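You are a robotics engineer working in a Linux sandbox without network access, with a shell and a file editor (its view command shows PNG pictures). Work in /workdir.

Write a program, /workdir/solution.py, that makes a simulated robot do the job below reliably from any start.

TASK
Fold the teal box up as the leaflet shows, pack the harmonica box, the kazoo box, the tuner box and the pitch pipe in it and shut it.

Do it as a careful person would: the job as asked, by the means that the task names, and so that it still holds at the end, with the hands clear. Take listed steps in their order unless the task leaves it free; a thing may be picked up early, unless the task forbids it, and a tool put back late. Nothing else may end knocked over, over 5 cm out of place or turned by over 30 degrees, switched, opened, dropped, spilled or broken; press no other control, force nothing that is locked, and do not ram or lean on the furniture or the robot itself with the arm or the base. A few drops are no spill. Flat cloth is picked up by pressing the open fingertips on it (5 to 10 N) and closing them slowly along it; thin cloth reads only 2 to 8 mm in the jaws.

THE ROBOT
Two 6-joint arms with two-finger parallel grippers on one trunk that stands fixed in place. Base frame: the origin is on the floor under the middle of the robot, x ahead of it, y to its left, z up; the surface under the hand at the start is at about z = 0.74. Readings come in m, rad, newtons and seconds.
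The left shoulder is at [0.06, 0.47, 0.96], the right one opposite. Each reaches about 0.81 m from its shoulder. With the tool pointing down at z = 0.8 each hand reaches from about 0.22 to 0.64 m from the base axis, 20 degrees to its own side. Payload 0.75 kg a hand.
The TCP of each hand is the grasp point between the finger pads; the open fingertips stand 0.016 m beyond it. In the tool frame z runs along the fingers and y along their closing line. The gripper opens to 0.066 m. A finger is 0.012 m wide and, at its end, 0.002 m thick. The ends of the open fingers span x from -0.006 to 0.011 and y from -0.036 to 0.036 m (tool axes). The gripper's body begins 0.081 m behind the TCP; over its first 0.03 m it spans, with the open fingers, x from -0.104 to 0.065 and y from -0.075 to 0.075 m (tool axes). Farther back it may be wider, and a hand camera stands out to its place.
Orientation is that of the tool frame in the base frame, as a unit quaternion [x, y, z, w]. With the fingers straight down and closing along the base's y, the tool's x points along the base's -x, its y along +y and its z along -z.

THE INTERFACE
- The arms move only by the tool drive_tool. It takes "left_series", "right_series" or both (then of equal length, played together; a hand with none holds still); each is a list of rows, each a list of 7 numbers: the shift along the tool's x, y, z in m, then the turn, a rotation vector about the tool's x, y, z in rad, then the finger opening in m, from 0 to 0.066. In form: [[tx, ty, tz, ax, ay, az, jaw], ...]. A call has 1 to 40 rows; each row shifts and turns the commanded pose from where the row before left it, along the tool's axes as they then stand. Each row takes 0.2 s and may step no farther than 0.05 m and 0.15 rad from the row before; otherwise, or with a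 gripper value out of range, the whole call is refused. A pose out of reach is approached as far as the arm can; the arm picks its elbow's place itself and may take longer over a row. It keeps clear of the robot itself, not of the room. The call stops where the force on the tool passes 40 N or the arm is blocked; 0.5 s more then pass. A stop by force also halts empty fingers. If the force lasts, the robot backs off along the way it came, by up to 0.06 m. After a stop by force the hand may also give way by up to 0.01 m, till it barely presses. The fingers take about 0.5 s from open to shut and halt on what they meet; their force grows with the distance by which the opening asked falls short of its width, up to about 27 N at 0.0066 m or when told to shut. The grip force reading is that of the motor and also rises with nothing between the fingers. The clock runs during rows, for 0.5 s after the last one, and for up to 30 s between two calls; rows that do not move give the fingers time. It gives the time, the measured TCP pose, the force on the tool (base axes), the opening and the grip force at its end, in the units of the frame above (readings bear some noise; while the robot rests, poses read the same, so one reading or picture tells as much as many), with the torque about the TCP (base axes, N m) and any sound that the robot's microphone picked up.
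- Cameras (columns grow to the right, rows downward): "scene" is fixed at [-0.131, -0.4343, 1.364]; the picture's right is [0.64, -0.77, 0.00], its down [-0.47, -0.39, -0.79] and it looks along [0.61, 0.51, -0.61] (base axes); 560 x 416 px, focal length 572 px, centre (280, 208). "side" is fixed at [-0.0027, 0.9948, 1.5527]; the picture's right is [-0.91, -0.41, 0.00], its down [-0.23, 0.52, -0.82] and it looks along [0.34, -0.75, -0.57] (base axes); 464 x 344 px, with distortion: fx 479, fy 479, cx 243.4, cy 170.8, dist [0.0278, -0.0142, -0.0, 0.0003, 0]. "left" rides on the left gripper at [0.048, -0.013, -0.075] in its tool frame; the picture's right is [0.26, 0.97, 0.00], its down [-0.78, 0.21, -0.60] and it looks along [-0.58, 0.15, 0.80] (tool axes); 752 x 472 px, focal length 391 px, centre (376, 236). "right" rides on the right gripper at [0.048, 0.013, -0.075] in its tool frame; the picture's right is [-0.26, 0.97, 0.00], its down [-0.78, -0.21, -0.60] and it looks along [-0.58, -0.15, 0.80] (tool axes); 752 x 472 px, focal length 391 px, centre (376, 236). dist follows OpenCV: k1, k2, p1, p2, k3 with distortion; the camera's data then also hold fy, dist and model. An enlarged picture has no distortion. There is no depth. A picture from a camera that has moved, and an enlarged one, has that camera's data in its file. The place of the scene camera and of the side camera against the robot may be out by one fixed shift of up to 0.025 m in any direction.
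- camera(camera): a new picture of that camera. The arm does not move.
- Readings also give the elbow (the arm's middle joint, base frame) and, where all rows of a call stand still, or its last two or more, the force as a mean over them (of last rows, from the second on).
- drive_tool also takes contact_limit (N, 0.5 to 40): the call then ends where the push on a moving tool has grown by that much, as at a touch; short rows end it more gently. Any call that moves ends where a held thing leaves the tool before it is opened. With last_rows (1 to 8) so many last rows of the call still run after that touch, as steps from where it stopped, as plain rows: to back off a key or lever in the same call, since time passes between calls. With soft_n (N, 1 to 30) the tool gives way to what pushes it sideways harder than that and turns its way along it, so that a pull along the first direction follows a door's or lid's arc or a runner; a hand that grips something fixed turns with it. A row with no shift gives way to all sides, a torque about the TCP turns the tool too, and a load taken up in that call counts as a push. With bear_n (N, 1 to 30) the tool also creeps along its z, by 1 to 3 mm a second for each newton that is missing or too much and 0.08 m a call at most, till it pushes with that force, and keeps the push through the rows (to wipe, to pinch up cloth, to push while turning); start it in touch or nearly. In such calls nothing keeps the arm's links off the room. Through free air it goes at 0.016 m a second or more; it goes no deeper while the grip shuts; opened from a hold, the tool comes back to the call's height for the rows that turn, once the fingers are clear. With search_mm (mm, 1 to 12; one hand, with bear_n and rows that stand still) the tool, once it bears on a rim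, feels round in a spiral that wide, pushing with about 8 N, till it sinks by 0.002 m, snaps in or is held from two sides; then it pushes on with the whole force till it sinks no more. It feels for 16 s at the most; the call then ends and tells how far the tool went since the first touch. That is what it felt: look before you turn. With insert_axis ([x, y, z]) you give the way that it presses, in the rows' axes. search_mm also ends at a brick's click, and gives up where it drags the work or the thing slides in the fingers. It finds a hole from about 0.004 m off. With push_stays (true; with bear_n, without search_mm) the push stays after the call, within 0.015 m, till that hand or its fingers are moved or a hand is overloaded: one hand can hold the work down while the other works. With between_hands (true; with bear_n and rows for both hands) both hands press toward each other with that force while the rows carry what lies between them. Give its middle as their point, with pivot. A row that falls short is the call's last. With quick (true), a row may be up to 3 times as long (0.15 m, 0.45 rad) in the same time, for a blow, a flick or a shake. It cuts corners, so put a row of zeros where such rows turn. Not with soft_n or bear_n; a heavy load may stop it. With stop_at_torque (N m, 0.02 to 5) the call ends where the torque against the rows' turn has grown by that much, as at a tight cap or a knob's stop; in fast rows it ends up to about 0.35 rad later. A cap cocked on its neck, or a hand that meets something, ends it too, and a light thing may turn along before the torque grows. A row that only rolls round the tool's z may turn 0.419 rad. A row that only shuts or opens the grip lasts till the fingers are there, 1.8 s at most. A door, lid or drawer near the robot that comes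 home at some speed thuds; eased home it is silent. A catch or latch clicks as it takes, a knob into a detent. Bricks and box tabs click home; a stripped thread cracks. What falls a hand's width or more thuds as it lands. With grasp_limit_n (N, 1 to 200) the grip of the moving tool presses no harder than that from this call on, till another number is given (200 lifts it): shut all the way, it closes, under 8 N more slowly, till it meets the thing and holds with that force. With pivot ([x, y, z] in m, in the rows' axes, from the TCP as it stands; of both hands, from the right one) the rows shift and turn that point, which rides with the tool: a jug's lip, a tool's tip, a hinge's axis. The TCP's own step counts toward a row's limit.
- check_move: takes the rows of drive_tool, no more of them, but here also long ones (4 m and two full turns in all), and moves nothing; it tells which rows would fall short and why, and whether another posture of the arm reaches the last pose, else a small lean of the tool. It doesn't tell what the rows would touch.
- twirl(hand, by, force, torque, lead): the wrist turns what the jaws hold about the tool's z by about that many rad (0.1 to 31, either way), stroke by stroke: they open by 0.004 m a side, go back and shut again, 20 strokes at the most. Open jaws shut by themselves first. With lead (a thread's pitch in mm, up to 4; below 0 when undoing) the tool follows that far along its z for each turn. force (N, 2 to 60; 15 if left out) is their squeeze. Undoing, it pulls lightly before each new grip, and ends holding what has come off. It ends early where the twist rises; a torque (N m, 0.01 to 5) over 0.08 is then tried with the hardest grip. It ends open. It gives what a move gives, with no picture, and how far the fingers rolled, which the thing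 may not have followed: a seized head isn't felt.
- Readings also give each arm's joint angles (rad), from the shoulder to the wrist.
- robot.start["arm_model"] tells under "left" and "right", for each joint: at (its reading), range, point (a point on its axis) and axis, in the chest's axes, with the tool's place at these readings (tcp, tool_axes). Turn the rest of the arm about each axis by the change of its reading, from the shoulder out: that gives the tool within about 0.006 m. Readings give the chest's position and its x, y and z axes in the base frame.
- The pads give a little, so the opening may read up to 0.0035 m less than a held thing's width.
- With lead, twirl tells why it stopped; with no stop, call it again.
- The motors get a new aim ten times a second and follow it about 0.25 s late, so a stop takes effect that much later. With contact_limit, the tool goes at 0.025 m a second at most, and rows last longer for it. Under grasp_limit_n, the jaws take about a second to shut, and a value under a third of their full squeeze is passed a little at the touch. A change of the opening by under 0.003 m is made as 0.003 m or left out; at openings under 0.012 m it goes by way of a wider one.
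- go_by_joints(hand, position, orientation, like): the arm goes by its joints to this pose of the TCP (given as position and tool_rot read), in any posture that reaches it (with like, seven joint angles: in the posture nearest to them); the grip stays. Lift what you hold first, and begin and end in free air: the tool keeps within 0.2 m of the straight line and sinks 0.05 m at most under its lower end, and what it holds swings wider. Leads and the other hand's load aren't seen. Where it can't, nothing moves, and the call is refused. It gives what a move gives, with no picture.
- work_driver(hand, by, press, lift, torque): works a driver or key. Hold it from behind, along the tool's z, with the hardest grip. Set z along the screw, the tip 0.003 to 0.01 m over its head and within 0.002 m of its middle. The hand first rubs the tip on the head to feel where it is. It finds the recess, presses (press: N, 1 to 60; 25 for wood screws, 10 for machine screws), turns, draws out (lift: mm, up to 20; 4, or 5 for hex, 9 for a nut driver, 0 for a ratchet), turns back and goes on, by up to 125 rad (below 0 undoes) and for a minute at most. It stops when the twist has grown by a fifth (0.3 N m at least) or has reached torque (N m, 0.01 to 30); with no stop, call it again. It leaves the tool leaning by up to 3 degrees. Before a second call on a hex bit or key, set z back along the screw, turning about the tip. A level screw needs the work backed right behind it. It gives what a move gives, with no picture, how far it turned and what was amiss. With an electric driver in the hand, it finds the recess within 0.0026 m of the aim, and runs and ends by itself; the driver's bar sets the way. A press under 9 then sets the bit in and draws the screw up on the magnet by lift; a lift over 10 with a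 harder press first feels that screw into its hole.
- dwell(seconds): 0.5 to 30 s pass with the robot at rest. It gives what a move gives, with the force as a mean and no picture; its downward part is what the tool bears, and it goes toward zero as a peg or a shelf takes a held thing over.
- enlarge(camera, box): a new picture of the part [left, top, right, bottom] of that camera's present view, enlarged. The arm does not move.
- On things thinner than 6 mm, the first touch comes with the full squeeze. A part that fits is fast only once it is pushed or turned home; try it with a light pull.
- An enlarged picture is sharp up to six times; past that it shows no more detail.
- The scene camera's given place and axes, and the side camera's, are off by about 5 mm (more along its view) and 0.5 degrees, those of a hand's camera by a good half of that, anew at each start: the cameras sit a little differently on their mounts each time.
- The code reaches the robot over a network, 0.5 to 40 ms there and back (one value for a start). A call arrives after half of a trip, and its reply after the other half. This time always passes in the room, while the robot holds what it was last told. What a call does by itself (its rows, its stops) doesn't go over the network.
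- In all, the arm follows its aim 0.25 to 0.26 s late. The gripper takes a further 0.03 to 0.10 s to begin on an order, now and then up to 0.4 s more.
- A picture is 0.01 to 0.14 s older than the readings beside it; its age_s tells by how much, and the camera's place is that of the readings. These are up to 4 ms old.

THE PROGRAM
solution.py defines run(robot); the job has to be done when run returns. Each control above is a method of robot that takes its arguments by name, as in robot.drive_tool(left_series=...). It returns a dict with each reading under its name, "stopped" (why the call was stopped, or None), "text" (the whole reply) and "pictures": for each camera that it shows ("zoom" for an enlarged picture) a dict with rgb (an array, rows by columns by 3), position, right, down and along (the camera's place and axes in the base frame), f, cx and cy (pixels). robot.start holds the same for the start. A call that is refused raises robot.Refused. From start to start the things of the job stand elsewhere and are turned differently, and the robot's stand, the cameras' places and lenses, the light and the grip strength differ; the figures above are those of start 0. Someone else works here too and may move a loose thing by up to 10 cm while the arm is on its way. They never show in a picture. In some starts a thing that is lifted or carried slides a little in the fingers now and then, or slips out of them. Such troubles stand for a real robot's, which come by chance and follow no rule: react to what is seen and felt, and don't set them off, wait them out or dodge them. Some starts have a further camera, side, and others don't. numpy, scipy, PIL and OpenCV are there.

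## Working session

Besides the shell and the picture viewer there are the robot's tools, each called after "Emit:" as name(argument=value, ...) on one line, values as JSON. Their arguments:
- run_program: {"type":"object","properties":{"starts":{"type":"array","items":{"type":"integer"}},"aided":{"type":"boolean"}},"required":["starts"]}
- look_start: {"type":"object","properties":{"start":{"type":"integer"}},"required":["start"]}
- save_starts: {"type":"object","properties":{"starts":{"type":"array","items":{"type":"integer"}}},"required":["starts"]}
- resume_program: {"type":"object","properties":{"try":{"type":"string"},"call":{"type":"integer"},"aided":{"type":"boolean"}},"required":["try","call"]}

Start 0 reads:
clock: 0.0
left_position: [0.3394, 0.096, 1.0313]
left_tool_rot: [0.003, 1.0, 0.007, -0.005]
left_ft_force: [0.4, 0.4, -0.3]
left_ft_torque: [0.02, -0.01, 0.02]
left_finger_gap: 0.066
left_grip_force: 0.0
left_joint angles: [0.929, 0.396, 0.0, 1.117, 0.0, 1.646, 0.923]
left_elbow: [0.1621, 0.333, 1.214]
right_position: [0.3998, -0.2798, 1.0176]
right_tool_rot: [-0.001, 1.0, -0.003, -0.006]
right_ft_force: [0.0, 0.0, 0.6]
right_ft_torque: [-0.02, -0.02, 0.05]
right_finger_gap: 0.066
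right_grip_force: 0.1
right_joint angles: [0.51, 0.119, 0.0, 1.566, 0.0, 1.473, 0.506]
right_elbow: [0.1421, -0.4241, 1.2511]
chest position: [-0.0, -0.0002, 0.96]
chest axes: [[1.0, -0.0004, 0.0], [0.0004, 1.0, 0.0], [0.0, 0.0, 1.0]]
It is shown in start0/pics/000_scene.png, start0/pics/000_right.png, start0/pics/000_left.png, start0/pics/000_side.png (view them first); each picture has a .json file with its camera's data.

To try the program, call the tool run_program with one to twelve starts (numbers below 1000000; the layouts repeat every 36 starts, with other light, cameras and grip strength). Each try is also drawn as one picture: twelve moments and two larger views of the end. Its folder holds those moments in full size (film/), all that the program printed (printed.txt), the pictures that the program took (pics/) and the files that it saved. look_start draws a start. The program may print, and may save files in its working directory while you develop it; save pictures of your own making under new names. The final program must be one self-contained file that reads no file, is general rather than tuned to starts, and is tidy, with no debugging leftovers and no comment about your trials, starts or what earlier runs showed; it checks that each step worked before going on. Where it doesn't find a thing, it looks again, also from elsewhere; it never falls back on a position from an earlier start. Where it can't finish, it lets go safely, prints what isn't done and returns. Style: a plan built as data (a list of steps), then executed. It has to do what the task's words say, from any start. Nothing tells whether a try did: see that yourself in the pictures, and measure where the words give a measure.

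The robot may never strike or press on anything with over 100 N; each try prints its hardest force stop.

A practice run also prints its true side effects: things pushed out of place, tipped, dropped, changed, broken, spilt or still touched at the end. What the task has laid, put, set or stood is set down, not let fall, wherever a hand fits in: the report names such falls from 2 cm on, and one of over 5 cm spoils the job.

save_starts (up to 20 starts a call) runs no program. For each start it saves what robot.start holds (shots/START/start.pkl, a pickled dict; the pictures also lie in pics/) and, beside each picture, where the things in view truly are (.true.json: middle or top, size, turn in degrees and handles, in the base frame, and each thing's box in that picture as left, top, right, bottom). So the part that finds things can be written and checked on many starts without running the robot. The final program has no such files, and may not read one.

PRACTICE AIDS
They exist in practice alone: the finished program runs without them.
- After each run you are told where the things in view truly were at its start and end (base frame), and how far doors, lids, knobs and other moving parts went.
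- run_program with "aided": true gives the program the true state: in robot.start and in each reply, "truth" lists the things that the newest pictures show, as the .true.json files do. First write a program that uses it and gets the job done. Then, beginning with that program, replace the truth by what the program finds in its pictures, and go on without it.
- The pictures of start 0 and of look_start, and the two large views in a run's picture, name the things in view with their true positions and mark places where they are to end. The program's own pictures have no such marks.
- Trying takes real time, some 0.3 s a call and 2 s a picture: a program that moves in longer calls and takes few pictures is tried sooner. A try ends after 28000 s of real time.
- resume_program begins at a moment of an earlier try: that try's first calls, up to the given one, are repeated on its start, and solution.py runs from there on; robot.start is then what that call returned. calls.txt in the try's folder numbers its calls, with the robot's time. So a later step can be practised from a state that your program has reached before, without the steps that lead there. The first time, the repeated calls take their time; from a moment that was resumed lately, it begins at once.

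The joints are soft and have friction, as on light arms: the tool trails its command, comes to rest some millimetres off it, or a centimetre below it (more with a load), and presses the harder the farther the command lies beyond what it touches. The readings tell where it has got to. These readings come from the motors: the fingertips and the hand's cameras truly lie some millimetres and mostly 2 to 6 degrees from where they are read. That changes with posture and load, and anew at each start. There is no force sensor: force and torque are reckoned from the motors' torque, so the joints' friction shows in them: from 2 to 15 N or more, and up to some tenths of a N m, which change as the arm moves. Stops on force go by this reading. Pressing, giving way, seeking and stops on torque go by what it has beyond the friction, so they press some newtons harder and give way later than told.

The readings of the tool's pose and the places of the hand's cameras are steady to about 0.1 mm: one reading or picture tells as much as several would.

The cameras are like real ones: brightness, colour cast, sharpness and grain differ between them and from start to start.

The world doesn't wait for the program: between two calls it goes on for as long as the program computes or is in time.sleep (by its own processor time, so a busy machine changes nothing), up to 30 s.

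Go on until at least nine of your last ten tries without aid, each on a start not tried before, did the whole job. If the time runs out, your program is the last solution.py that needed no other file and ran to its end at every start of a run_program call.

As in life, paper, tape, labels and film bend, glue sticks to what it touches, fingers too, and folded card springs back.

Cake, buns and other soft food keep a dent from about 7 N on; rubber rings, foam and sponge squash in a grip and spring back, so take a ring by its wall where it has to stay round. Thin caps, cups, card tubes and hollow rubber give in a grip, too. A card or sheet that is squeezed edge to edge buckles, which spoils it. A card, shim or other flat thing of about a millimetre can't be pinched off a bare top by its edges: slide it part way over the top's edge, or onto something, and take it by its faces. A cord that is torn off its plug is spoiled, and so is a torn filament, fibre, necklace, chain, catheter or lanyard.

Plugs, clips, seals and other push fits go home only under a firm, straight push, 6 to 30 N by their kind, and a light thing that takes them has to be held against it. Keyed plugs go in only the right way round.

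```bash
cd /workdir; ls -laR . | head -60; for f in start0/pics/*.json; do echo $f; cat $f; echo; done; nproc; free -g; python3 -V
```

```text
.:
total 16
drwxr-xr-x  4 agent agent 4096 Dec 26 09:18 .
drwxr-xr-x 22 root  root  4096 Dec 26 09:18 ..
drwxr-xr-x  2 agent agent 4096 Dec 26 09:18 pics
drwxr-xr-x  3 agent agent 4096 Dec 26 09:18 start0

./pics:
total 8
drwxr-xr-x 2 agent agent 4096 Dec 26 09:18 .
drwxr-xr-x 4 agent agent 4096 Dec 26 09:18 ..

./start0:
total 12
drwxr-xr-x 3 agent agent 4096 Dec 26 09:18 .
drwxr-xr-x 4 agent agent 4096 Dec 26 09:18 ..
drwxr-xr-x 2 agent agent 4096 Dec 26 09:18 pics

./start0/pics:
total 1612
drwxr-xr-x 2 agent agent   4096 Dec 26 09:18 .
drwxr-xr-x 3 agent agent   4096 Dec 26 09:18 ..
-rw-r--r-- 1 agent agent    197 Jan  1  1970 000_left.json
-rw-r--r-- 1 agent agent 549073 Jan  1  1970 000_left.png
-rw-r--r-- 1 agent agent    198 Jan  1  1970 000_right.json
-rw-r--r-- 1 agent agent 480085 Jan  1  1970 000_right.png
-rw-r--r-- 1 agent agent    198 Jan  1  1970 000_scene.json
-rw-r--r-- 1 agent agent 347207 Jan  1  1970 000_scene.png
-rw-r--r-- 1 agent agent    276 Jan  1  1970 000_side.json
-rw-r--r-- 1 agent agent 240310 Jan  1  1970 000_side.png
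start0/pics/000_left.json
{"position": [0.2919, 0.0821, 1.1063], "right": [-0.251, 0.9678, 0.0156], "down": [0.7833, 0.1936, 0.5908], "along": [0.5688, 0.1604, -0.8067], "f": 390.7, "cx": 376.0, "cy": 236.0, "age_s": 0.032}
start0/pics/000_right.json
{"position": [0.354, -0.2658, 1.0925], "right": [0.2542, 0.9671, -0.0107], "down": [0.784, -0.1995, 0.5879], "along": [0.5664, -0.1578, -0.8089], "f": 390.7, "cx": 376.0, "cy": 236.0, "age_s": 0.03}
start0/pics/000_scene.json
{"position": [-0.131, -0.4343, 1.364], "right": [0.6399, -0.7685, 0.0], "down": [-0.4694, -0.3909, -0.7917], "along": [0.6084, 0.5066, -0.6109], "f": 571.5, "cx": 280.0, "cy": 208.0, "age_s": 0.086}
start0/pics/000_side.json
{"position": [-0.0027, 0.9948, 1.5527], "right": [-0.9125, -0.4091, 0.0], "down": [-0.2333, 0.5203, -0.8215], "along": [0.3361, -0.7496, -0.5702], "f": 479.0, "cx": 243.4, "cy": 170.8, "fy": 479.0, "dist": [0.0278, -0.0142, -0.0, 0.0003, 0], "model": "radial", "age_s": 0.097}
2
               total        used        free      shared  buff/cache   available
Mem:               3           0           3           0           0           3
Swap:              0           0           0
Python 3.13.15
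```

View /workdir/start0/pics/000_scene.png

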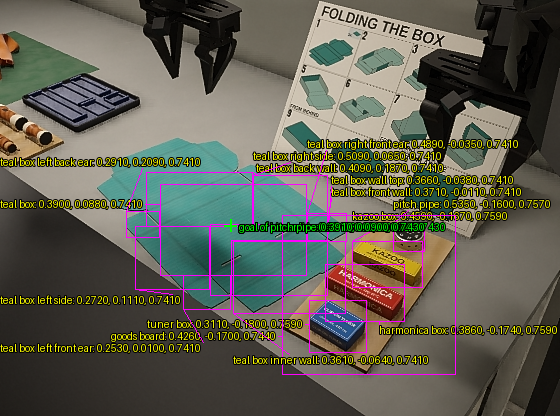

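View /workdir/start0/pics/000_right.png

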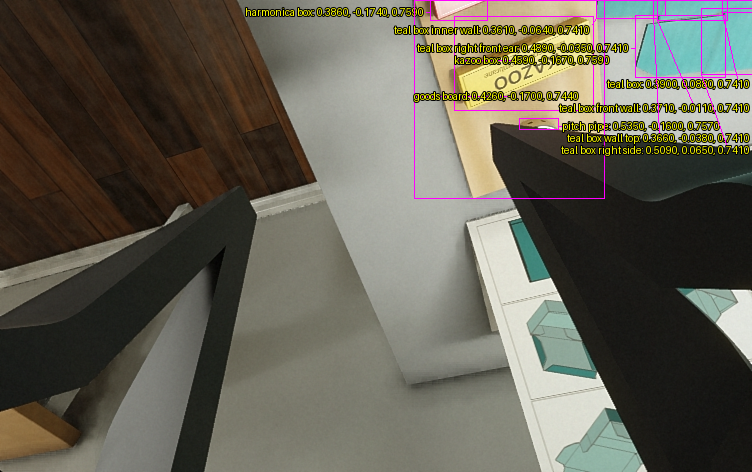

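View /workdir/start0/pics/000_left.png

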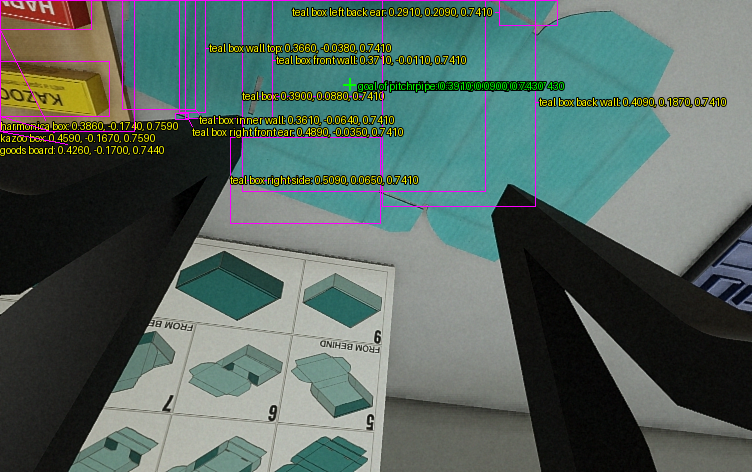

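View /workdir/start0/pics/000_side.png

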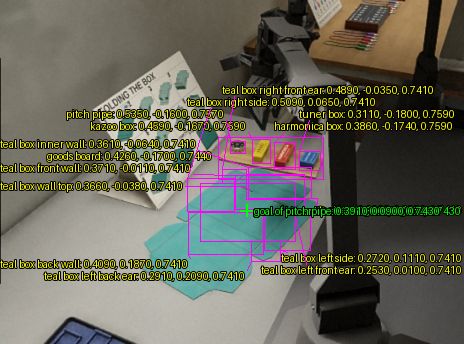

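Emit:
save_starts(starts=[0,1,2,3,4,5,6,7,8,9,10,11,12,13,14,15,16,17,18,19])

```text
shots/0: start.pkl, pics/000_scene.true.json, pics/000_right.true.json, pics/000_left.true.json, pics/000_side.true.json
shots/1: start.pkl, pics/000_scene.true.json, pics/000_right.true.json, pics/000_left.true.json, pics/000_side.true.json
shots/2: start.pkl, pics/000_scene.true.json, pics/000_right.true.json, pics/000_left.true.json, pics/000_side.true.json
shots/3: start.pkl, pics/000_scene.true.json, pics/000_right.true.json, pics/000_left.true.json, pics/000_side.true.json
shots/4: start.pkl, pics/000_scene.true.json, pics/000_right.true.json, pics/000_left.true.json, pics/000_side.true.json
shots/5: start.pkl, pics/000_scene.true.json, pics/000_right.true.json, pics/000_left.true.json, pics/000_side.true.json
shots/6: start.pkl, pics/000_scene.true.json, pics/000_right.true.json, pics/000_left.true.json, pics/000_side.true.json
shots/7: start.pkl, pics/000_scene.true.json, pics/000_right.true.json, pics/000_left.true.json, pics/000_side.true.json
shots/8: start.pkl, pics/000_scene.true.json, pics/000_right.true.json, pics/000_left.true.json, pics/000_side.true.json
shots/9: start.pkl, pics/000_scene.true.json, pics/000_right.true.json, pics/000_left.true.json, pics/000_side.true.json
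shots/10: start.pkl, pics/000_scene.true.json, pics/000_right.true.json, pics/000_left.true.json, pics/000_side.true.json
shots/11: start.pkl, pics/000_scene.true.json, pics/000_right.true.json, pics/000_left.true.json, pics/000_side.true.json
shots/12: start.pkl, pics/000_scene.true.json, pics/000_right.true.json, pics/000_left.true.json, pics/000_side.true.json
shots/13: start.pkl, pics/000_scene.true.json, pics/000_right.true.json, pics/000_left.true.json, pics/000_side.true.json
shots/14: start.pkl, pics/000_scene.true.json, pics/000_right.true.json, pics/000_left.true.json, pics/000_side.true.json
shots/15: start.pkl, pics/000_scene.true.json, pics/000_right.true.json, pics/000_left.true.json, pics/000_side.true.json
shots/16: start.pkl, pics/000_scene.true.json, pics/000_right.true.json, pics/000_left.true.json, pics/000_side.true.json
shots/17: start.pkl, pics/000_scene.true.json, pics/000_right.true.json, pics/000_left.true.json, pics/000_side.true.json
shots/18: start.pkl, pics/000_scene.true.json, pics/000_right.true.json, pics/000_left.true.json, pics/000_side.true.json
shots/19: start.pkl, pics/000_scene.true.json, pics/000_right.true.json, pics/000_left.true.json, pics/000_side.true.json
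```

```bash
cd /workdir; ls -R shots | head -30; cat shots/0/pics/*scene*.true.json; python3 -c "
import pickle
d=pickle.load(open('shots/0/start.pkl','rb'))
for k,v in d.items():
    if k!='pictures': print(k,':',v)
"; pip list 2>/dev/null
```

```text
shots:
0
1
10
11
12
13
14
15
16
17
18
19
2
3
4
5
6
7
8
9

shots/0:
pics
start.pkl

shots/0/pics:
000_left.json
000_left.png
000_left.true.json
{"time_s": 0.0, "things": [{"name": "teal box", "centre": [0.39, 0.088, 0.741], "size": [0.193, 0.153, 0.003], "yaw": -11.0, "tilt": 0, "foot_top_z": [0.74, 0.743], "box": [160, 184, 306, 275]}, {"name": "harmonica box", "centre": [0.386, -0.174, 0.759], "size": [0.108, 0.034, 0.023], "yaw": -87.0, "tilt": 0, "foot_top_z": [0.748, 0.771], "box": [325, 264, 404, 321]}, {"name": "teal box inside", "top": [0.391, 0.09, 0.743], "size": [0.166, 0.116], "yaw": -11.0}, {"name": "kazoo box", "centre": [0.459, -0.167, 0.759], "size": [0.1, 0.03, 0.022], "yaw": -84.0, "tilt": 0, "foot_top_z": [0.748, 0.77], "box": [352, 241, 422, 287]}, {"name": "tuner box", "centre": [0.311, -0.18, 0.759], "size": [0.062, 0.044, 0.022], "yaw": -90.0, "tilt": 0, "foot_top_z": [0.748, 0.77], "box": [309, 300, 366, 352]}, {"name": "pitch pipe", "centre": [0.535, -0.16, 0.757], "size": [0.048, 0.048, 0.019], "yaw": -85.0, "tilt": 0, "foot_top_z": [0.748, 0.767], "box": [393, 223, 424, 251]}, {"name": "goods board", "centre": [0.426, -0.17, 0.744], "size": [0.13, 0.3, 0.008], "yaw": -85.0, "tilt": 0, "foot_top_z": [0.74, 0.748], "box": [282, 215, 455, 374]}, {"name": "teal box left side", "centre": [0.272, 0.111, 0.741], "moves": "turns", "axis": [0.19, 0.98, 0.0], "pivot": [0.296, 0.106, 0.741], "now": 0.0, "shut_open": [90.0, 0.0], "box": [135, 226, 209, 289]}, {"name": "teal box front wall", "centre": [0.371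, -0.011, 0.741], "moves": "turns", "axis": [-0.98, 0.19, 0.0], "pivot": [0.376, 0.013, 0.741], "now": -0.0, "shut_open": [90.0, 0.0], "box": [210, 224, 327, 295]}, {"name": "teal box back wall", "centre": [0.409, 0.187, 0.741], "moves": "turns", "axis": [0.98, -0.19, 0.0], "pivot": [0.405, 0.163, 0.741], "now": -0.0, "shut_open": [90.0, 0.0], "box": [146, 172, 252, 226]}, {"name": "teal box left front ear", "centre": [0.253, 0.01, 0.741], "handles": [[0.258, -0.014, 0.741]], "moves": "turns", "axis": [-0.98, 0.19, 0.0], "pivot": [0.257, 0.039, 0.741], "now": -0.0, "shut_open": [90.0, 0.0], "box": [183, 275, 230, 309]}, {"name": "teal box left back ear", "centre": [0.291, 0.209, 0.741], "handles": [[0.304, 0.228, 0.741]], "moves": "turns", "axis": [0.98, -0.19, 0.0], "pivot": [0.285, 0.183, 0.741], "now": 0.0, "shut_open": [90.0, 0.0], "box": [126, 211, 159, 237]}, {"name": "teal box wall top", "centre": [0.366, -0.038, 0.741], "moves": "turns", "axis": [-0.98, 0.19, 0.0], "pivot": [0.367, -0.034, 0.741], "now": -0.0, "shut_open": [90.0, 0.0], "box": [231, 240, 327, 295]}, {"name": "teal box inner wall", "centre": [0.361, -0.064, 0.741], "handles": [[0.358, -0.079, 0.741]], "moves": "turns", "axis": [-0.98, 0.19, 0.0], "pivot": [0.365, -0.041, 0.741], "now": 0.0, "shut_open": [90.0, 0.0], "box": [233, 241, 345, 313]}, {"name": "teal box right side", "centre": [0.509, 0.065, 0.741], "moves": "turns", "axis": [-0.19, -0.98, 0.0], "pivot": [0.485, 0.07, 0.741], "now": 0.0, "shut_open": [90.0, 0.0], "box": [253, 175, 327, 224]}, {"name": "teal box right front ear", "centre": [0.489, -0.035, 0.741], "handles": [[0.481, -0.057, 0.741]], "moves": "turns", "axis": [-0.98, 0.19, 0.0], "pivot": [0.495, -0.007, 0.741], "now": -0.0, "shut_open": [90.0, 0.0], "box": [307, 213, 346, 241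]}]}stopped : None
text : clock: 0.0
left_position: [0.3394, 0.096, 1.0313]
left_tool_rot: [0.003, 1.0, 0.007, -0.005]
left_ft_force: [0.4, 0.4, -0.3]
left_ft_torque: [0.02, -0.01, 0.02]
left_finger_gap: 0.066
left_grip_force: 0.0
left_joint angles: [0.929, 0.396, 0.0, 1.117, 0.0, 1.646, 0.923]
left_elbow: [0.1621, 0.333, 1.214]
right_position: [0.3998, -0.2798, 1.0176]
right_tool_rot: [-0.001, 1.0, -0.003, -0.006]
right_ft_force: [0.0, 0.0, 0.6]
right_ft_torque: [-0.02, -0.02, 0.05]
right_finger_gap: 0.066
right_grip_force: 0.1
right_joint angles: [0.51, 0.119, 0.0, 1.566, 0.0, 1.473, 0.506]
right_elbow: [0.1421, -0.4241, 1.2511]
chest position: [-0.0, -0.0002, 0.96]
chest axes: [[1.0, -0.0004, 0.0], [0.0004, 1.0, 0.0], [0.0, 0.0, 1.0]]
clock : 0.0
left_position : [0.3394, 0.096, 1.0313]
left_tool_rot : [0.003, 1.0, 0.007, -0.005]
left_ft_force : [0.4, 0.4, -0.3]
left_ft_torque : [0.02, -0.01, 0.02]
left_finger_gap : 0.066
left_grip_force : 0.0
left_joint angles : [0.929, 0.396, 0.0, 1.117, 0.0, 1.646, 0.923]
left_elbow : [0.1621, 0.333, 1.214]
right_position : [0.3998, -0.2798, 1.0176]
right_tool_rot : [-0.001, 1.0, -0.003, -0.006]
right_ft_force : [0.0, 0.0, 0.6]
right_ft_torque : [-0.02, -0.02, 0.05]
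right_finger_gap : 0.066
right_grip_force : 0.1
right_joint angles : [0.51, 0.119, 0.0, 1.566, 0.0, 1.473, 0.506]
right_elbow : [0.1421, -0.4241, 1.2511]
chest position : [-0.0, -0.0002, 0.96]
chest axes : [[1.0, -0.0004, 0.0], [0.0004, 1.0, 0.0], [0.0, 0.0, 1.0]]
arm_model : {'left': {'at': [0.92886, 0.39636, 0.0, 1.11684, 0.0007, 1.64619, 0.92363], 'range': [[-3.05433, 3.05433], [-1.81514, 1.22173], [0.0, 0.0], [0.03491, 3.10669], [-3.05433, 3.05433], [-1.8326, 2.19911], [-3.05433, 3.05433]], 'point': [[0.06, 0.47, -0.048], [0.06, 0.47, 0.0], [0.06, 0.47, 0.0], [0.1622, 0.3332, 0.2538], [0.2818, 0.1733, 0.2653], [0.3415, 0.0933, 0.271], [0.3404, 0.0948, 0.1663]], 'axis': [[0.0, 0.0, -1.0], [0.801, 0.5987, 0.0], [0.0, 0.0, 0.0], [0.801, 0.5987, 0.0], [-0.5977, 0.7996, -0.0576], [0.801, 0.5987, -0.0007], [0.0113, -0.0139, 0.9998]], 'slides': [False, False, False, False, False, False, False], 'tcp': [0.3394, 0.0961, 0.0713], 'tool_axes': [[-0.9999, 0.0045, 0.0105], [0.0046, 0.9999, 0.0138], [-0.0105, 0.0139, -0.9998]]}, 'right': {'at': [0.50981, 0.11798, 0.0, 1.56504, 0.00052, 1.47323, 0.50667], 'range': [[-3.05433, 3.05433], [-1.81514, 1.22173], [0.0, 0.0], [0.03491, 3.10669], [-3.05433, 3.05433], [-1.8326, 2.19911], [-3.05433, 3.05433]], 'point': [[0.06, -0.47, -0.0481], [0.06, -0.47, 0.0], [0.06, -0.47, 0.0], [0.1424, -0.4239, 0.2909], [0.3159, -0.3269, 0.2685], [0.4027, -0.2784, 0.2573], [0.4013, -0.2791, 0.1526]], 'axis': [[0.0, 0.0, 1.0], [-0.488, 0.8729, 0.0], [0.0, 0.0, 0.0], [-0.488, 0.8729, 0.0], [0.8674, 0.4849, -0.112], [-0.4879, 0.8729, 0.0006], [-0.0132, -0.0067, -0.9999]], 'slides': [False, False, False, False, False, False, False], 'tcp': [0.4001, -0.2798, 0.0576], 'tool_axes': [[-0.9999, -0.0023, 0.0124], [-0.0023, 1.0, -0.0067], [-0.0124, -0.0067, -0.9999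]]}}
```

```bash
cd /workdir; ls shots/0/pics; python3 -c "
import json,glob
for s in range(20):
    T={}
    for f in glob.glob(f'shots/{s}/pics/*.true.json'):
        for t in json.load(open(f))['things']: T[t['name']]=t
    print(s, len(glob.glob(f'shots/{s}/pics/*.true.json')))
    for n in ['teal box','goods board','harmonica box','kazoo box','tuner box','pitch pipe']:
        t=T.get(n)
        if t: print('   ',n,t['centre'],t['size'],t['yaw'])
    if s<2:
        for n,t in T.items(): print(n,{k:v for k,v in t.items() if k not in('name','box')})
"; python3 -c "
import numpy,scipy,cv2,PIL;print(numpy.__version__,scipy.__version__,cv2.__version__,PIL.__version__)"; python3 -c "import matplotlib" ; python3 -c "import mujoco"
```

```text
000_left.json
000_left.png
000_left.true.json
000_right.json
000_right.png
000_right.true.json
000_scene.json
000_scene.png
000_scene.true.json
000_side.json
000_side.png
000_side.true.json
0 4
    teal box [0.39, 0.088, 0.741] [0.193, 0.153, 0.003] -11.0
    goods board [0.426, -0.17, 0.744] [0.13, 0.3, 0.008] -85.0
    harmonica box [0.386, -0.174, 0.759] [0.108, 0.034, 0.023] -87.0
    kazoo box [0.459, -0.167, 0.759] [0.1, 0.03, 0.022] -84.0
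    tuner box [0.311, -0.18, 0.759] [0.062, 0.044, 0.022] -90.0
    pitch pipe [0.535, -0.16, 0.757] [0.048, 0.048, 0.019] -85.0
teal box {'centre': [0.39, 0.088, 0.741], 'size': [0.193, 0.153, 0.003], 'yaw': -11.0, 'tilt': 0, 'foot_top_z': [0.74, 0.743]}
harmonica box {'centre': [0.386, -0.174, 0.759], 'size': [0.108, 0.034, 0.023], 'yaw': -87.0, 'tilt': 0, 'foot_top_z': [0.748, 0.771]}
teal box inside {'top': [0.391, 0.09, 0.743], 'size': [0.166, 0.116], 'yaw': -11.0}
kazoo box {'centre': [0.459, -0.167, 0.759], 'size': [0.1, 0.03, 0.022], 'yaw': -84.0, 'tilt': 0, 'foot_top_z': [0.748, 0.77]}
tuner box {'centre': [0.311, -0.18, 0.759], 'size': [0.062, 0.044, 0.022], 'yaw': -90.0, 'tilt': 0, 'foot_top_z': [0.748, 0.77]}
pitch pipe {'centre': [0.535, -0.16, 0.757], 'size': [0.048, 0.048, 0.019], 'yaw': -85.0, 'tilt': 0, 'foot_top_z': [0.748, 0.767]}
goods board {'centre': [0.426, -0.17, 0.744], 'size': [0.13, 0.3, 0.008], 'yaw': -85.0, 'tilt': 0, 'foot_top_z': [0.74, 0.748]}
teal box left side {'centre': [0.272, 0.111, 0.741], 'moves': 'turns', 'axis': [0.19, 0.98, 0.0], 'pivot': [0.296, 0.106, 0.741], 'now': 0.0, 'shut_open': [90.0, 0.0]}
teal box front wall {'centre': [0.371, -0.011, 0.741], 'moves': 'turns', 'axis': [-0.98, 0.19, 0.0], 'pivot': [0.376, 0.013, 0.741], 'now': -0.0, 'shut_open': [90.0, 0.0]}
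teal box back wall {'centre': [0.409, 0.187, 0.741], 'moves': 'turns', 'axis': [0.98, -0.19, 0.0], 'pivot': [0.405, 0.163, 0.741], 'now': -0.0, 'shut_open': [90.0, 0.0]}
teal box left front ear {'centre': [0.253, 0.01, 0.741], 'handles': [[0.258, -0.014, 0.741]], 'moves': 'turns', 'axis': [-0.98, 0.19, 0.0], 'pivot': [0.257, 0.039, 0.741], 'now': -0.0, 'shut_open': [90.0, 0.0]}
teal box left back ear {'centre': [0.291, 0.209, 0.741], 'handles': [[0.304, 0.228, 0.741]], 'moves': 'turns', 'axis': [0.98, -0.19, 0.0], 'pivot': [0.285, 0.183, 0.741], 'now': 0.0, 'shut_open': [90.0, 0.0]}
teal box wall top {'centre': [0.366, -0.038, 0.741], 'moves': 'turns', 'axis': [-0.98, 0.19, 0.0], 'pivot': [0.367, -0.034, 0.741], 'now': -0.0, 'shut_open': [90.0, 0.0]}
teal box inner wall {'centre': [0.361, -0.064, 0.741], 'handles': [[0.358, -0.079, 0.741]], 'moves': 'turns', 'axis': [-0.98, 0.19, 0.0], 'pivot': [0.365, -0.041, 0.741], 'now': 0.0, 'shut_open': [90.0, 0.0]}
teal box right side {'centre': [0.509, 0.065, 0.741], 'moves': 'turns', 'axis': [-0.19, -0.98, 0.0], 'pivot': [0.485, 0.07, 0.741], 'now': 0.0, 'shut_open': [90.0, 0.0]}
teal box right front ear {'centre': [0.489, -0.035, 0.741], 'handles': [[0.481, -0.057, 0.741]], 'moves': 'turns', 'axis': [-0.98, 0.19, 0.0], 'pivot': [0.495, -0.007, 0.741], 'now': -0.0, 'shut_open': [90.0, 0.0]}
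1 4
    teal box [0.447, 0.097, 0.741] [0.193, 0.153, 0.003] 31.0
    goods board [0.473, -0.205, 0.744] [0.13, 0.3, 0.008] -110.0
    harmonica box [0.436, -0.191, 0.759] [0.108, 0.034, 0.023] -112.0
    kazoo box [0.504, -0.216, 0.759] [0.1, 0.03, 0.022] -109.0
    tuner box [0.365, -0.165, 0.759] [0.062, 0.044, 0.022] -115.0
    pitch pipe [0.577, -0.243, 0.757] [0.048, 0.048, 0.019] -110.0
teal box {'centre': [0.447, 0.097, 0.741], 'size': [0.193, 0.153, 0.003], 'yaw': 31.0, 'tilt': 0, 'foot_top_z': [0.74, 0.743]}
harmonica box {'centre': [0.436, -0.191, 0.759], 'size': [0.108, 0.034, 0.023], 'yaw': -112.0, 'tilt': 0, 'foot_top_z': [0.748, 0.771]}
teal box inside {'top': [0.446, 0.098, 0.743], 'size': [0.166, 0.116], 'yaw': 31.0}
kazoo box {'centre': [0.504, -0.216, 0.759], 'size': [0.1, 0.03, 0.022], 'yaw': -109.0, 'tilt': 0, 'foot_top_z': [0.748, 0.77]}
tuner box {'centre': [0.365, -0.165, 0.759], 'size': [0.062, 0.044, 0.022], 'yaw': -115.0, 'tilt': 0, 'foot_top_z': [0.748, 0.77]}
pitch pipe {'centre': [0.577, -0.243, 0.757], 'size': [0.048, 0.048, 0.019], 'yaw': -110.0, 'tilt': 0, 'foot_top_z': [0.748, 0.767]}
teal box left side {'centre': [0.343, 0.035, 0.741], 'moves': 'turns', 'axis': [-0.51, 0.86, 0.0], 'pivot': [0.364, 0.048, 0.741], 'now': 0.0, 'shut_open': [90.0, 0.0]}
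teal box left back ear {'centre': [0.293, 0.122, 0.741], 'handles': [[0.29, 0.144, 0.741]], 'moves': 'turns', 'axis': [0.86, 0.51, 0.0], 'pivot': [0.306, 0.098, 0.741], 'now': 0.0, 'shut_open': [90.0, 0.0]}
goods board {'centre': [0.473, -0.205, 0.744], 'size': [0.13, 0.3, 0.008], 'yaw': -110.0, 'tilt': 0, 'foot_top_z': [0.74, 0.748]}
teal box left front ear {'centre': [0.395, -0.053, 0.741], 'handles': [[0.415, -0.067, 0.741]], 'moves': 'turns', 'axis': [-0.86, -0.51, 0.0], 'pivot': [0.38, -0.028, 0.741], 'now': -0.0, 'shut_open': [90.0, 0.0]}
teal box left lid wing {'centre': [0.251, 0.212, 0.741], 'handles': [[0.234, 0.215, 0.741]], 'moves': 'turns', 'axis': [-0.51, 0.86, 0.0], 'pivot': [0.268, 0.219, 0.741], 'now': 0.0, 'shut_open': [90.0, 0.0]}
teal box back wall {'centre': [0.396, 0.184, 0.741], 'moves': 'turns', 'axis': [0.86, 0.51, 0.0], 'pivot': [0.408, 0.163, 0.741], 'now': -0.0, 'shut_open': [90.0, 0.0]}
teal box front wall {'centre': [0.498, 0.01, 0.741], 'moves': 'turns', 'axis': [-0.86, -0.51, 0.0], 'pivot': [0.486, 0.031, 0.741], 'now': -0.0, 'shut_open': [90.0, 0.0]}
teal box lid {'centre': [0.348, 0.266, 0.741], 'moves': 'turns', 'axis': [0.86, 0.51, 0.0], 'pivot': [0.384, 0.204, 0.741], 'now': -0.0, 'shut_open': [90.0, 0.0]}
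teal box wall top {'centre': [0.512, -0.014, 0.741], 'moves': 'turns', 'axis': [-0.86, -0.51, 0.0], 'pivot': [0.51, -0.011, 0.741], 'now': -0.0, 'shut_open': [90.0, 0.0]}
teal box inner wall {'centre': [0.526, -0.037, 0.741], 'handles': [[0.534, -0.05, 0.741]], 'moves': 'turns', 'axis': [-0.86, -0.51, 0.0], 'pivot': [0.514, -0.016, 0.741], 'now': -0.0, 'shut_open': [90.0, 0.0]}
2 4
    teal box [0.399, 0.106, 0.741] [0.193, 0.153, 0.003] 19.0
    goods board [0.423, -0.188, 0.744] [0.13, 0.3, 0.008] -86.0
    harmonica box [0.383, -0.19, 0.759] [0.108, 0.034, 0.023] -88.0
    kazoo box [0.456, -0.186, 0.759] [0.1, 0.03, 0.022] -85.0
    tuner box [0.309, -0.195, 0.759] [0.062, 0.044, 0.022] -91.0
    pitch pipe [0.533, -0.181, 0.757] [0.048, 0.048, 0.019] -86.0
3 4
    teal box [0.475, 0.16, 0.741] [0.193, 0.153, 0.003] -37.0
    goods board [0.547, -0.139, 0.744] [0.13, 0.3, 0.008] -85.0
    harmonica box [0.507, -0.142, 0.759] [0.108, 0.034, 0.023] -87.0
    kazoo box [0.58, -0.136, 0.759] [0.1, 0.03, 0.022] -84.0
    tuner box [0.432, -0.149, 0.759] [0.062, 0.044, 0.022] -90.0
    pitch pipe [0.656, -0.129, 0.757] [0.048, 0.048, 0.019] -85.0
4 4
    teal box [0.423, 0.163, 0.741] [0.193, 0.153, 0.003] 20.0
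    goods board [0.485, -0.146, 0.744] [0.13, 0.3, 0.008] -104.0
    harmonica box [0.446, -0.137, 0.759] [0.108, 0.034, 0.023] -105.0
    kazoo box [0.517, -0.154, 0.759] [0.1, 0.03, 0.022] -102.0
    tuner box [0.373, -0.119, 0.759] [0.062, 0.044, 0.022] -108.0
    pitch pipe [0.592, -0.172, 0.757] [0.048, 0.048, 0.019] -104.0
5 4
    teal box [0.521, 0.236, 0.741] [0.193, 0.153, 0.003] 5.0
    goods board [0.441, -0.112, 0.744] [0.13, 0.3, 0.008] -76.0
    harmonica box [0.402, -0.122, 0.759] [0.108, 0.034, 0.023] -77.0
    kazoo box [0.473, -0.104, 0.759] [0.1, 0.03, 0.022] -74.0
    tuner box [0.33, -0.14, 0.759] [0.062, 0.044, 0.022] -80.0
    pitch pipe [0.548, -0.084, 0.757] [0.048, 0.048, 0.019] -76.0
6 4
    teal box [0.417, 0.189, 0.741] [0.193, 0.153, 0.003] 9.0
    goods board [0.423, -0.091, 0.744] [0.13, 0.3, 0.008] -90.0
    harmonica box [0.383, -0.091, 0.759] [0.108, 0.034, 0.023] -92.0
    kazoo box [0.456, -0.091, 0.759] [0.1, 0.03, 0.022] -89.0
    tuner box [0.308, -0.091, 0.759] [0.062, 0.044, 0.022] -95.0
    pitch pipe [0.533, -0.091, 0.757] [0.048, 0.048, 0.019] -90.0
7 4
    teal box [0.395, 0.158, 0.741] [0.193, 0.153, 0.003] -20.0
    goods board [0.417, -0.154, 0.744] [0.13, 0.3, 0.008] -108.0
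    harmonica box [0.379, -0.142, 0.759] [0.108, 0.034, 0.023] -110.0
    kazoo box [0.448, -0.164, 0.759] [0.1, 0.03, 0.022] -107.0
    tuner box [0.308, -0.119, 0.759] [0.062, 0.044, 0.022] -113.0
    pitch pipe [0.522, -0.188, 0.757] [0.048, 0.048, 0.019] -108.0
8 4
    teal box [0.405, 0.213, 0.741] [0.193, 0.153, 0.003] -18.0
    goods board [0.377, -0.164, 0.744] [0.13, 0.3, 0.008] 132.0
    harmonica box [0.407, -0.137, 0.759] [0.108, 0.034, 0.023] 130.0
    kazoo box [0.353, -0.185, 0.759] [0.1, 0.03, 0.022] 133.0
    tuner box [0.464, -0.087, 0.759] [0.062, 0.044, 0.022] 127.0
    pitch pipe [0.295, -0.236, 0.757] [0.048, 0.048, 0.019] 132.0
9 4
    teal box [0.377, 0.074, 0.741] [0.193, 0.153, 0.003] -21.0
    goods board [0.432, -0.188, 0.744] [0.13, 0.3, 0.008] -80.0
    harmonica box [0.392, -0.194, 0.759] [0.108, 0.034, 0.023] -82.0
    kazoo box [0.464, -0.182, 0.759] [0.1, 0.03, 0.022] -79.0
    tuner box [0.318, -0.207, 0.759] [0.062, 0.044, 0.022] -85.0
    pitch pipe [0.54, -0.169, 0.757] [0.048, 0.048, 0.019] -80.0
10 4
    teal box [0.354, 0.142, 0.741] [0.193, 0.153, 0.003] -11.0
    goods board [0.389, -0.162, 0.744] [0.13, 0.3, 0.008] 68.0
    harmonica box [0.426, -0.177, 0.759] [0.108, 0.034, 0.023] 67.0
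    kazoo box [0.358, -0.15, 0.759] [0.1, 0.03, 0.022] 70.0
    tuner box [0.496, -0.205, 0.759] [0.062, 0.044, 0.022] 64.0
    pitch pipe [0.287, -0.121, 0.757] [0.048, 0.048, 0.019] 68.0
11 4
    teal box [0.447, 0.222, 0.741] [0.193, 0.153, 0.003] 38.0
    goods board [0.425, -0.125, 0.744] [0.13, 0.3, 0.008] 105.0
    harmonica box [0.464, -0.114, 0.759] [0.108, 0.034, 0.023] 104.0
    kazoo box [0.393, -0.134, 0.759] [0.1, 0.03, 0.022] 107.0
    tuner box [0.536, -0.094, 0.759] [0.062, 0.044, 0.022] 101.0
    pitch pipe [0.319, -0.154, 0.757] [0.048, 0.048, 0.019] 105.0
12 4
    teal box [0.378, 0.239, 0.741] [0.193, 0.153, 0.003] -8.0
    goods board [0.463, -0.099, 0.744] [0.13, 0.3, 0.008] -177.0
    harmonica box [0.461, -0.059, 0.759] [0.108, 0.034, 0.023] -179.0
    kazoo box [0.464, -0.132, 0.759] [0.1, 0.03, 0.022] -176.0
    tuner box [0.458, 0.016, 0.759] [0.062, 0.044, 0.022] 178.0
    pitch pipe [0.468, -0.209, 0.757] [0.048, 0.048, 0.019] -177.0
13 4
    teal box [0.501, 0.277, 0.741] [0.193, 0.153, 0.003] 28.0
    goods board [0.46, -0.066, 0.744] [0.13, 0.3, 0.008] 107.0
    harmonica box [0.498, -0.054, 0.759] [0.108, 0.034, 0.023] 106.0
    kazoo box [0.428, -0.076, 0.759] [0.1, 0.03, 0.022] 109.0
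    tuner box [0.57, -0.032, 0.759] [0.062, 0.044, 0.022] 103.0
    pitch pipe [0.355, -0.099, 0.757] [0.048, 0.048, 0.019] 107.0
14 4
    teal box [0.47, 0.192, 0.741] [0.193, 0.153, 0.003] -30.0
    goods board [0.433, -0.111, 0.744] [0.13, 0.3, 0.008] -74.0
    harmonica box [0.394, -0.121, 0.759] [0.108, 0.034, 0.023] -76.0
    kazoo box [0.465, -0.102, 0.759] [0.1, 0.03, 0.022] -73.0
    tuner box [0.322, -0.142, 0.759] [0.062, 0.044, 0.022] -79.0
    pitch pipe [0.539, -0.081, 0.757] [0.048, 0.048, 0.019] -74.0
15 4
    teal box [0.377, 0.128, 0.741] [0.193, 0.153, 0.003] 8.0
    goods board [0.432, -0.176, 0.744] [0.13, 0.3, 0.008] -91.0
    harmonica box [0.392, -0.176, 0.759] [0.108, 0.034, 0.023] -92.0
    kazoo box [0.465, -0.176, 0.759] [0.1, 0.03, 0.022] -89.0
    tuner box [0.317, -0.175, 0.759] [0.062, 0.044, 0.022] -95.0
    pitch pipe [0.542, -0.177, 0.757] [0.048, 0.048, 0.019] -91.0
16 4
    teal box [0.358, 0.197, 0.741] [0.193, 0.153, 0.003] 19.0
    goods board [0.439, -0.094, 0.744] [0.13, 0.3, 0.008] -77.0
    harmonica box [0.4, -0.103, 0.759] [0.108, 0.034, 0.023] -79.0
    kazoo box [0.471, -0.086, 0.759] [0.1, 0.03, 0.022] -76.0
    tuner box [0.327, -0.119, 0.759] [0.062, 0.044, 0.022] -82.0
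    pitch pipe [0.546, -0.069, 0.757] [0.048, 0.048, 0.019] -77.0
17 4
    teal box [0.37, 0.276, 0.741] [0.193, 0.153, 0.003] -1.0
    goods board [0.422, -0.066, 0.744] [0.13, 0.3, 0.008] -114.0
    harmonica box [0.385, -0.05, 0.759] [0.108, 0.034, 0.023] -116.0
    kazoo box [0.452, -0.08, 0.759] [0.1, 0.03, 0.022] -113.0
    tuner box [0.317, -0.019, 0.759] [0.062, 0.044, 0.022] -119.0
    pitch pipe [0.522, -0.111, 0.757] [0.048, 0.048, 0.019] -114.0
18 4
    teal box [0.377, 0.196, 0.741] [0.193, 0.153, 0.003] 31.0
    goods board [0.424, -0.096, 0.744] [0.13, 0.3, 0.008] -87.0
    harmonica box [0.384, -0.098, 0.759] [0.108, 0.034, 0.023] -89.0
    kazoo box [0.457, -0.095, 0.759] [0.1, 0.03, 0.022] -86.0
    tuner box [0.309, -0.102, 0.759] [0.062, 0.044, 0.022] -92.0
    pitch pipe [0.534, -0.091, 0.757] [0.048, 0.048, 0.019] -87.0
19 4
    teal box [0.418, 0.203, 0.741] [0.193, 0.153, 0.003] 2.0
    goods board [0.432, -0.102, 0.744] [0.13, 0.3, 0.008] -96.0
    harmonica box [0.392, -0.098, 0.759] [0.108, 0.034, 0.023] -98.0
    kazoo box [0.464, -0.105, 0.759] [0.1, 0.03, 0.022] -95.0
    tuner box [0.317, -0.089, 0.759] [0.062, 0.044, 0.022] -101.0
    pitch pipe [0.541, -0.114, 0.757] [0.048, 0.048, 0.019] -96.0
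2.3.5 1.16.1 4.12.0 12.3.0Traceback (most recent call last):
  File "<string>", line 1, in <module>
    import matplotlib
ModuleNotFoundError: No module named 'matplotlib'
```

```bash
cd /workdir; mkdir -p tmp; python3 -c "
from PIL import Image
ims=[Image.open(f'shots/{s}/pics/000_scene.png') for s in range(12)]
W=max(i.size[0] for i in ims);H=max(i.size[1] for i in ims)
print([i.size for i in ims])
M=Image.new('RGB',(W*3,H*4))
for k,i in enumerate(ims): M.paste(i,((k%3)*W,(k//3)*H))
M.save('tmp/m.png')
"
```

```text
[(560, 416), (560, 416), (560, 416), (560, 416), (560, 416), (560, 416), (560, 416), (560, 416), (560, 416), (560, 416), (560, 416), (560, 416)]
```

View /workdir/tmp/m.png

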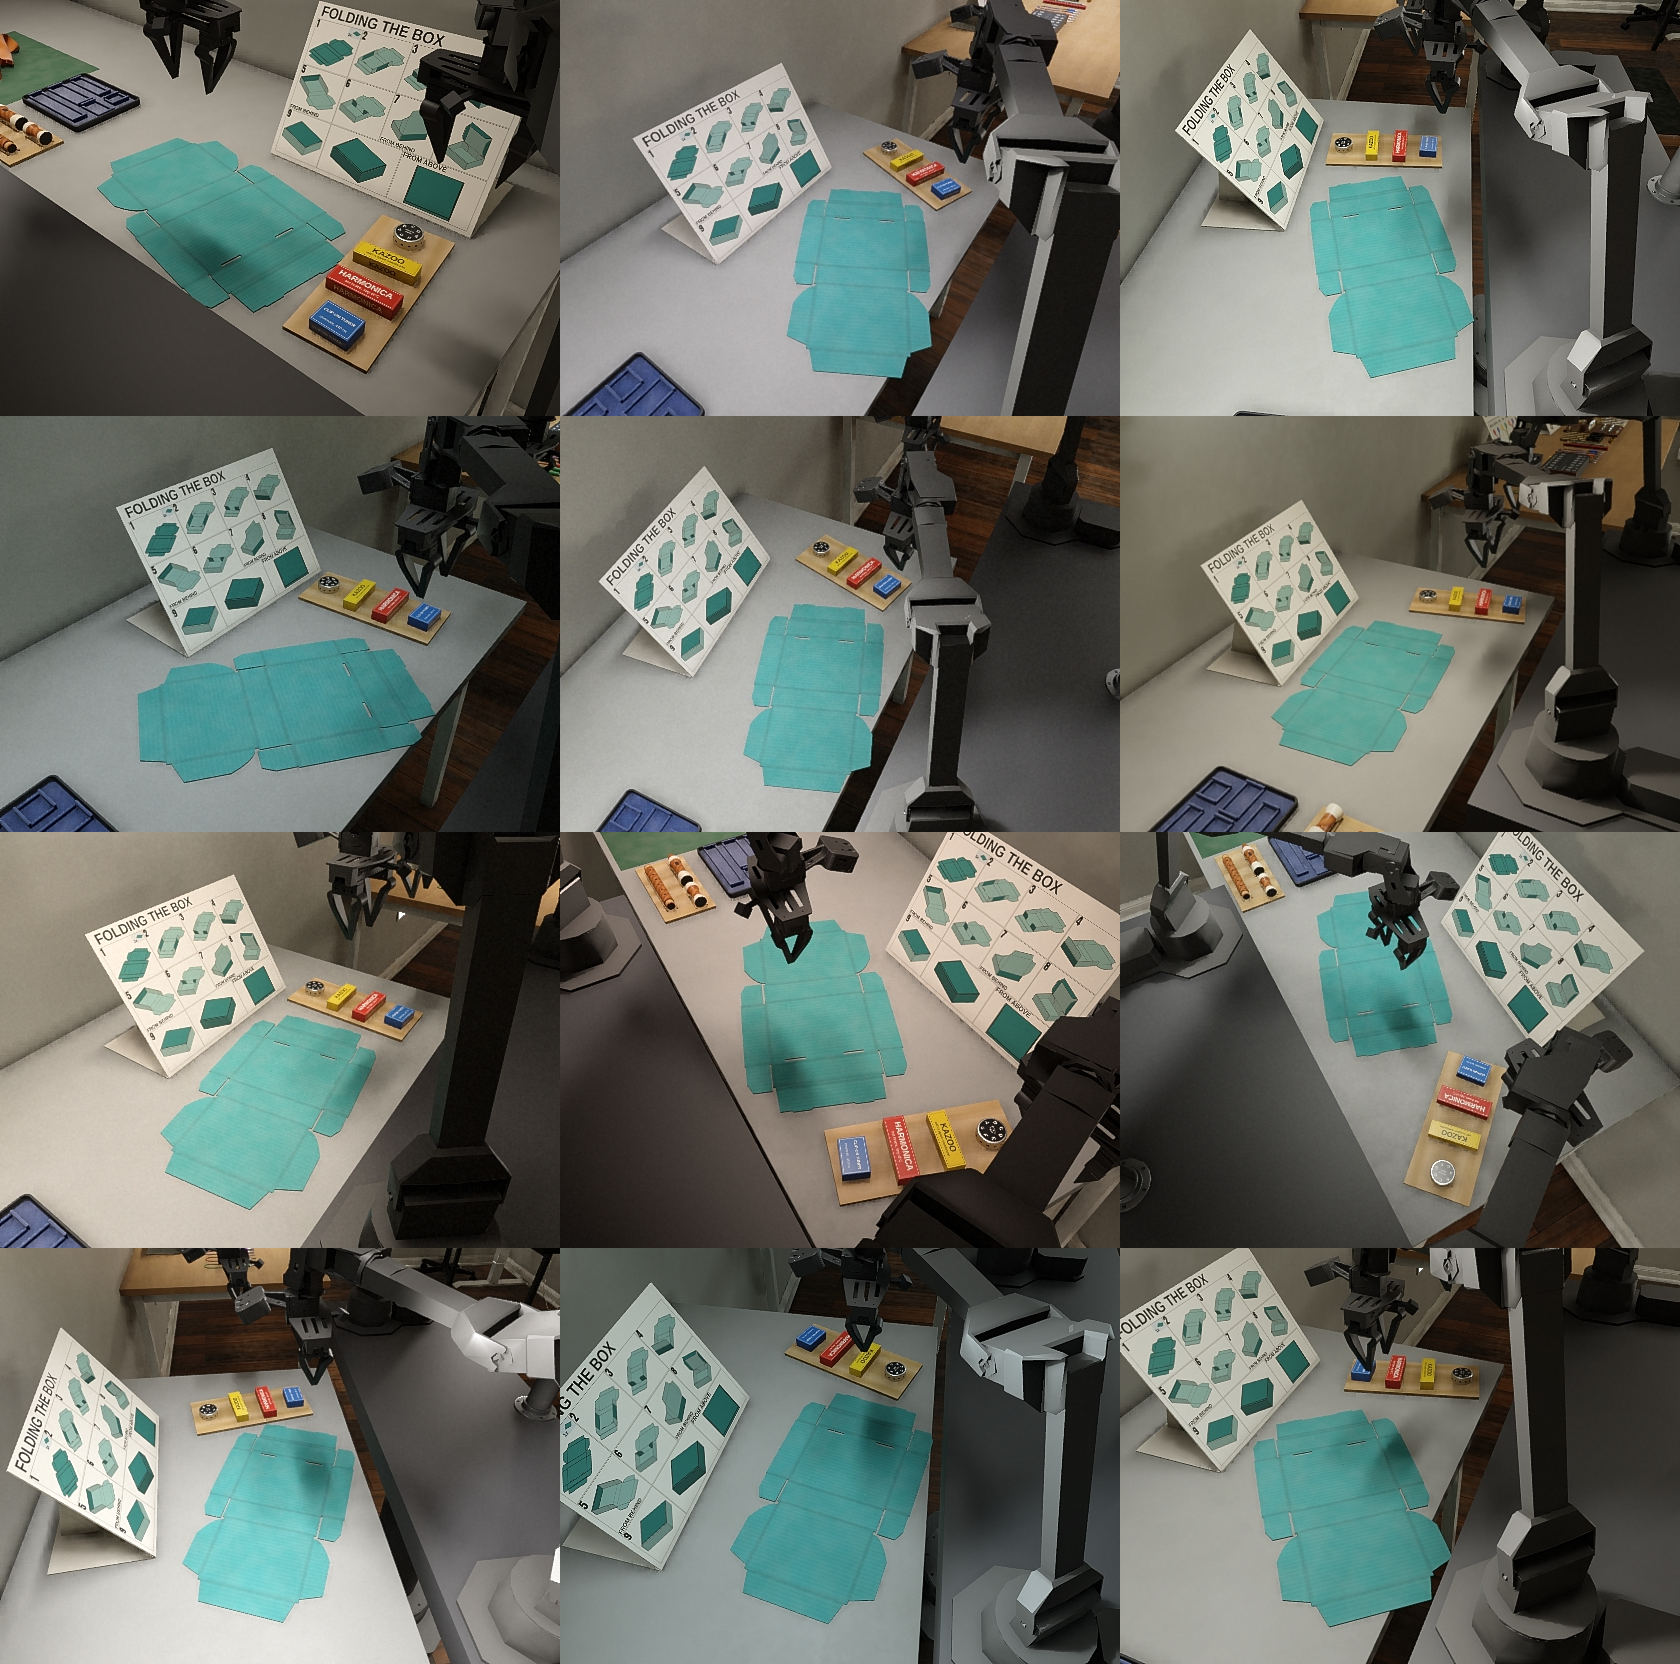

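```bash
cd /workdir; cat > solution.py <<'EOF'
import json
def run(robot):
    print(json.dumps(robot.start.get('truth'),indent=0)[:200])
    for t in robot.start['truth']: print(t)
    for box in ([300,10,420,100],[380,10,500,100],[280,70,400,160],[350,80,470,170],[400,100,520,190],[270,110,390,200],[380,140,500,230],[90,130,230,235],[200,200,350,315],[110,190,260,310],[220,160,360,265]):
        r=robot.enlarge(camera='scene',box=box)
        print(r['text'], {k:(v['rgb'].shape) for k,v in r['pictures'].items()})
EOF
python3 -c "import mujoco; print(mujoco.__version__)"; ls $(python3 -c "import numpy,os;print(os.path.dirname(os.path.dirname(numpy.__file__)))")
```

```text
3.10.0
OpenGL
PIL
__pycache__
absl
absl_py-2.2.2.dist-info
etils
etils-1.12.0.dist-info
fsspec
fsspec-2024.12.0.dist-info
glfw
glfw-2.10.0.dist-info
importlib_resources
importlib_resources-6.4.4.dist-info
mujoco
mujoco-3.10.0.dist-info
mujoco.libs
numpy
numpy-2.3.5.dist-info
numpy.libs
pillow-12.3.0.dist-info
pillow.libs
pyopengl-3.1.10.dist-info
scipy
scipy-1.16.1.dist-info
scipy.libs
typing_extensions-4.15.0.dist-info
typing_extensions.py
zipp
zipp-3.21.0.dist-info
```

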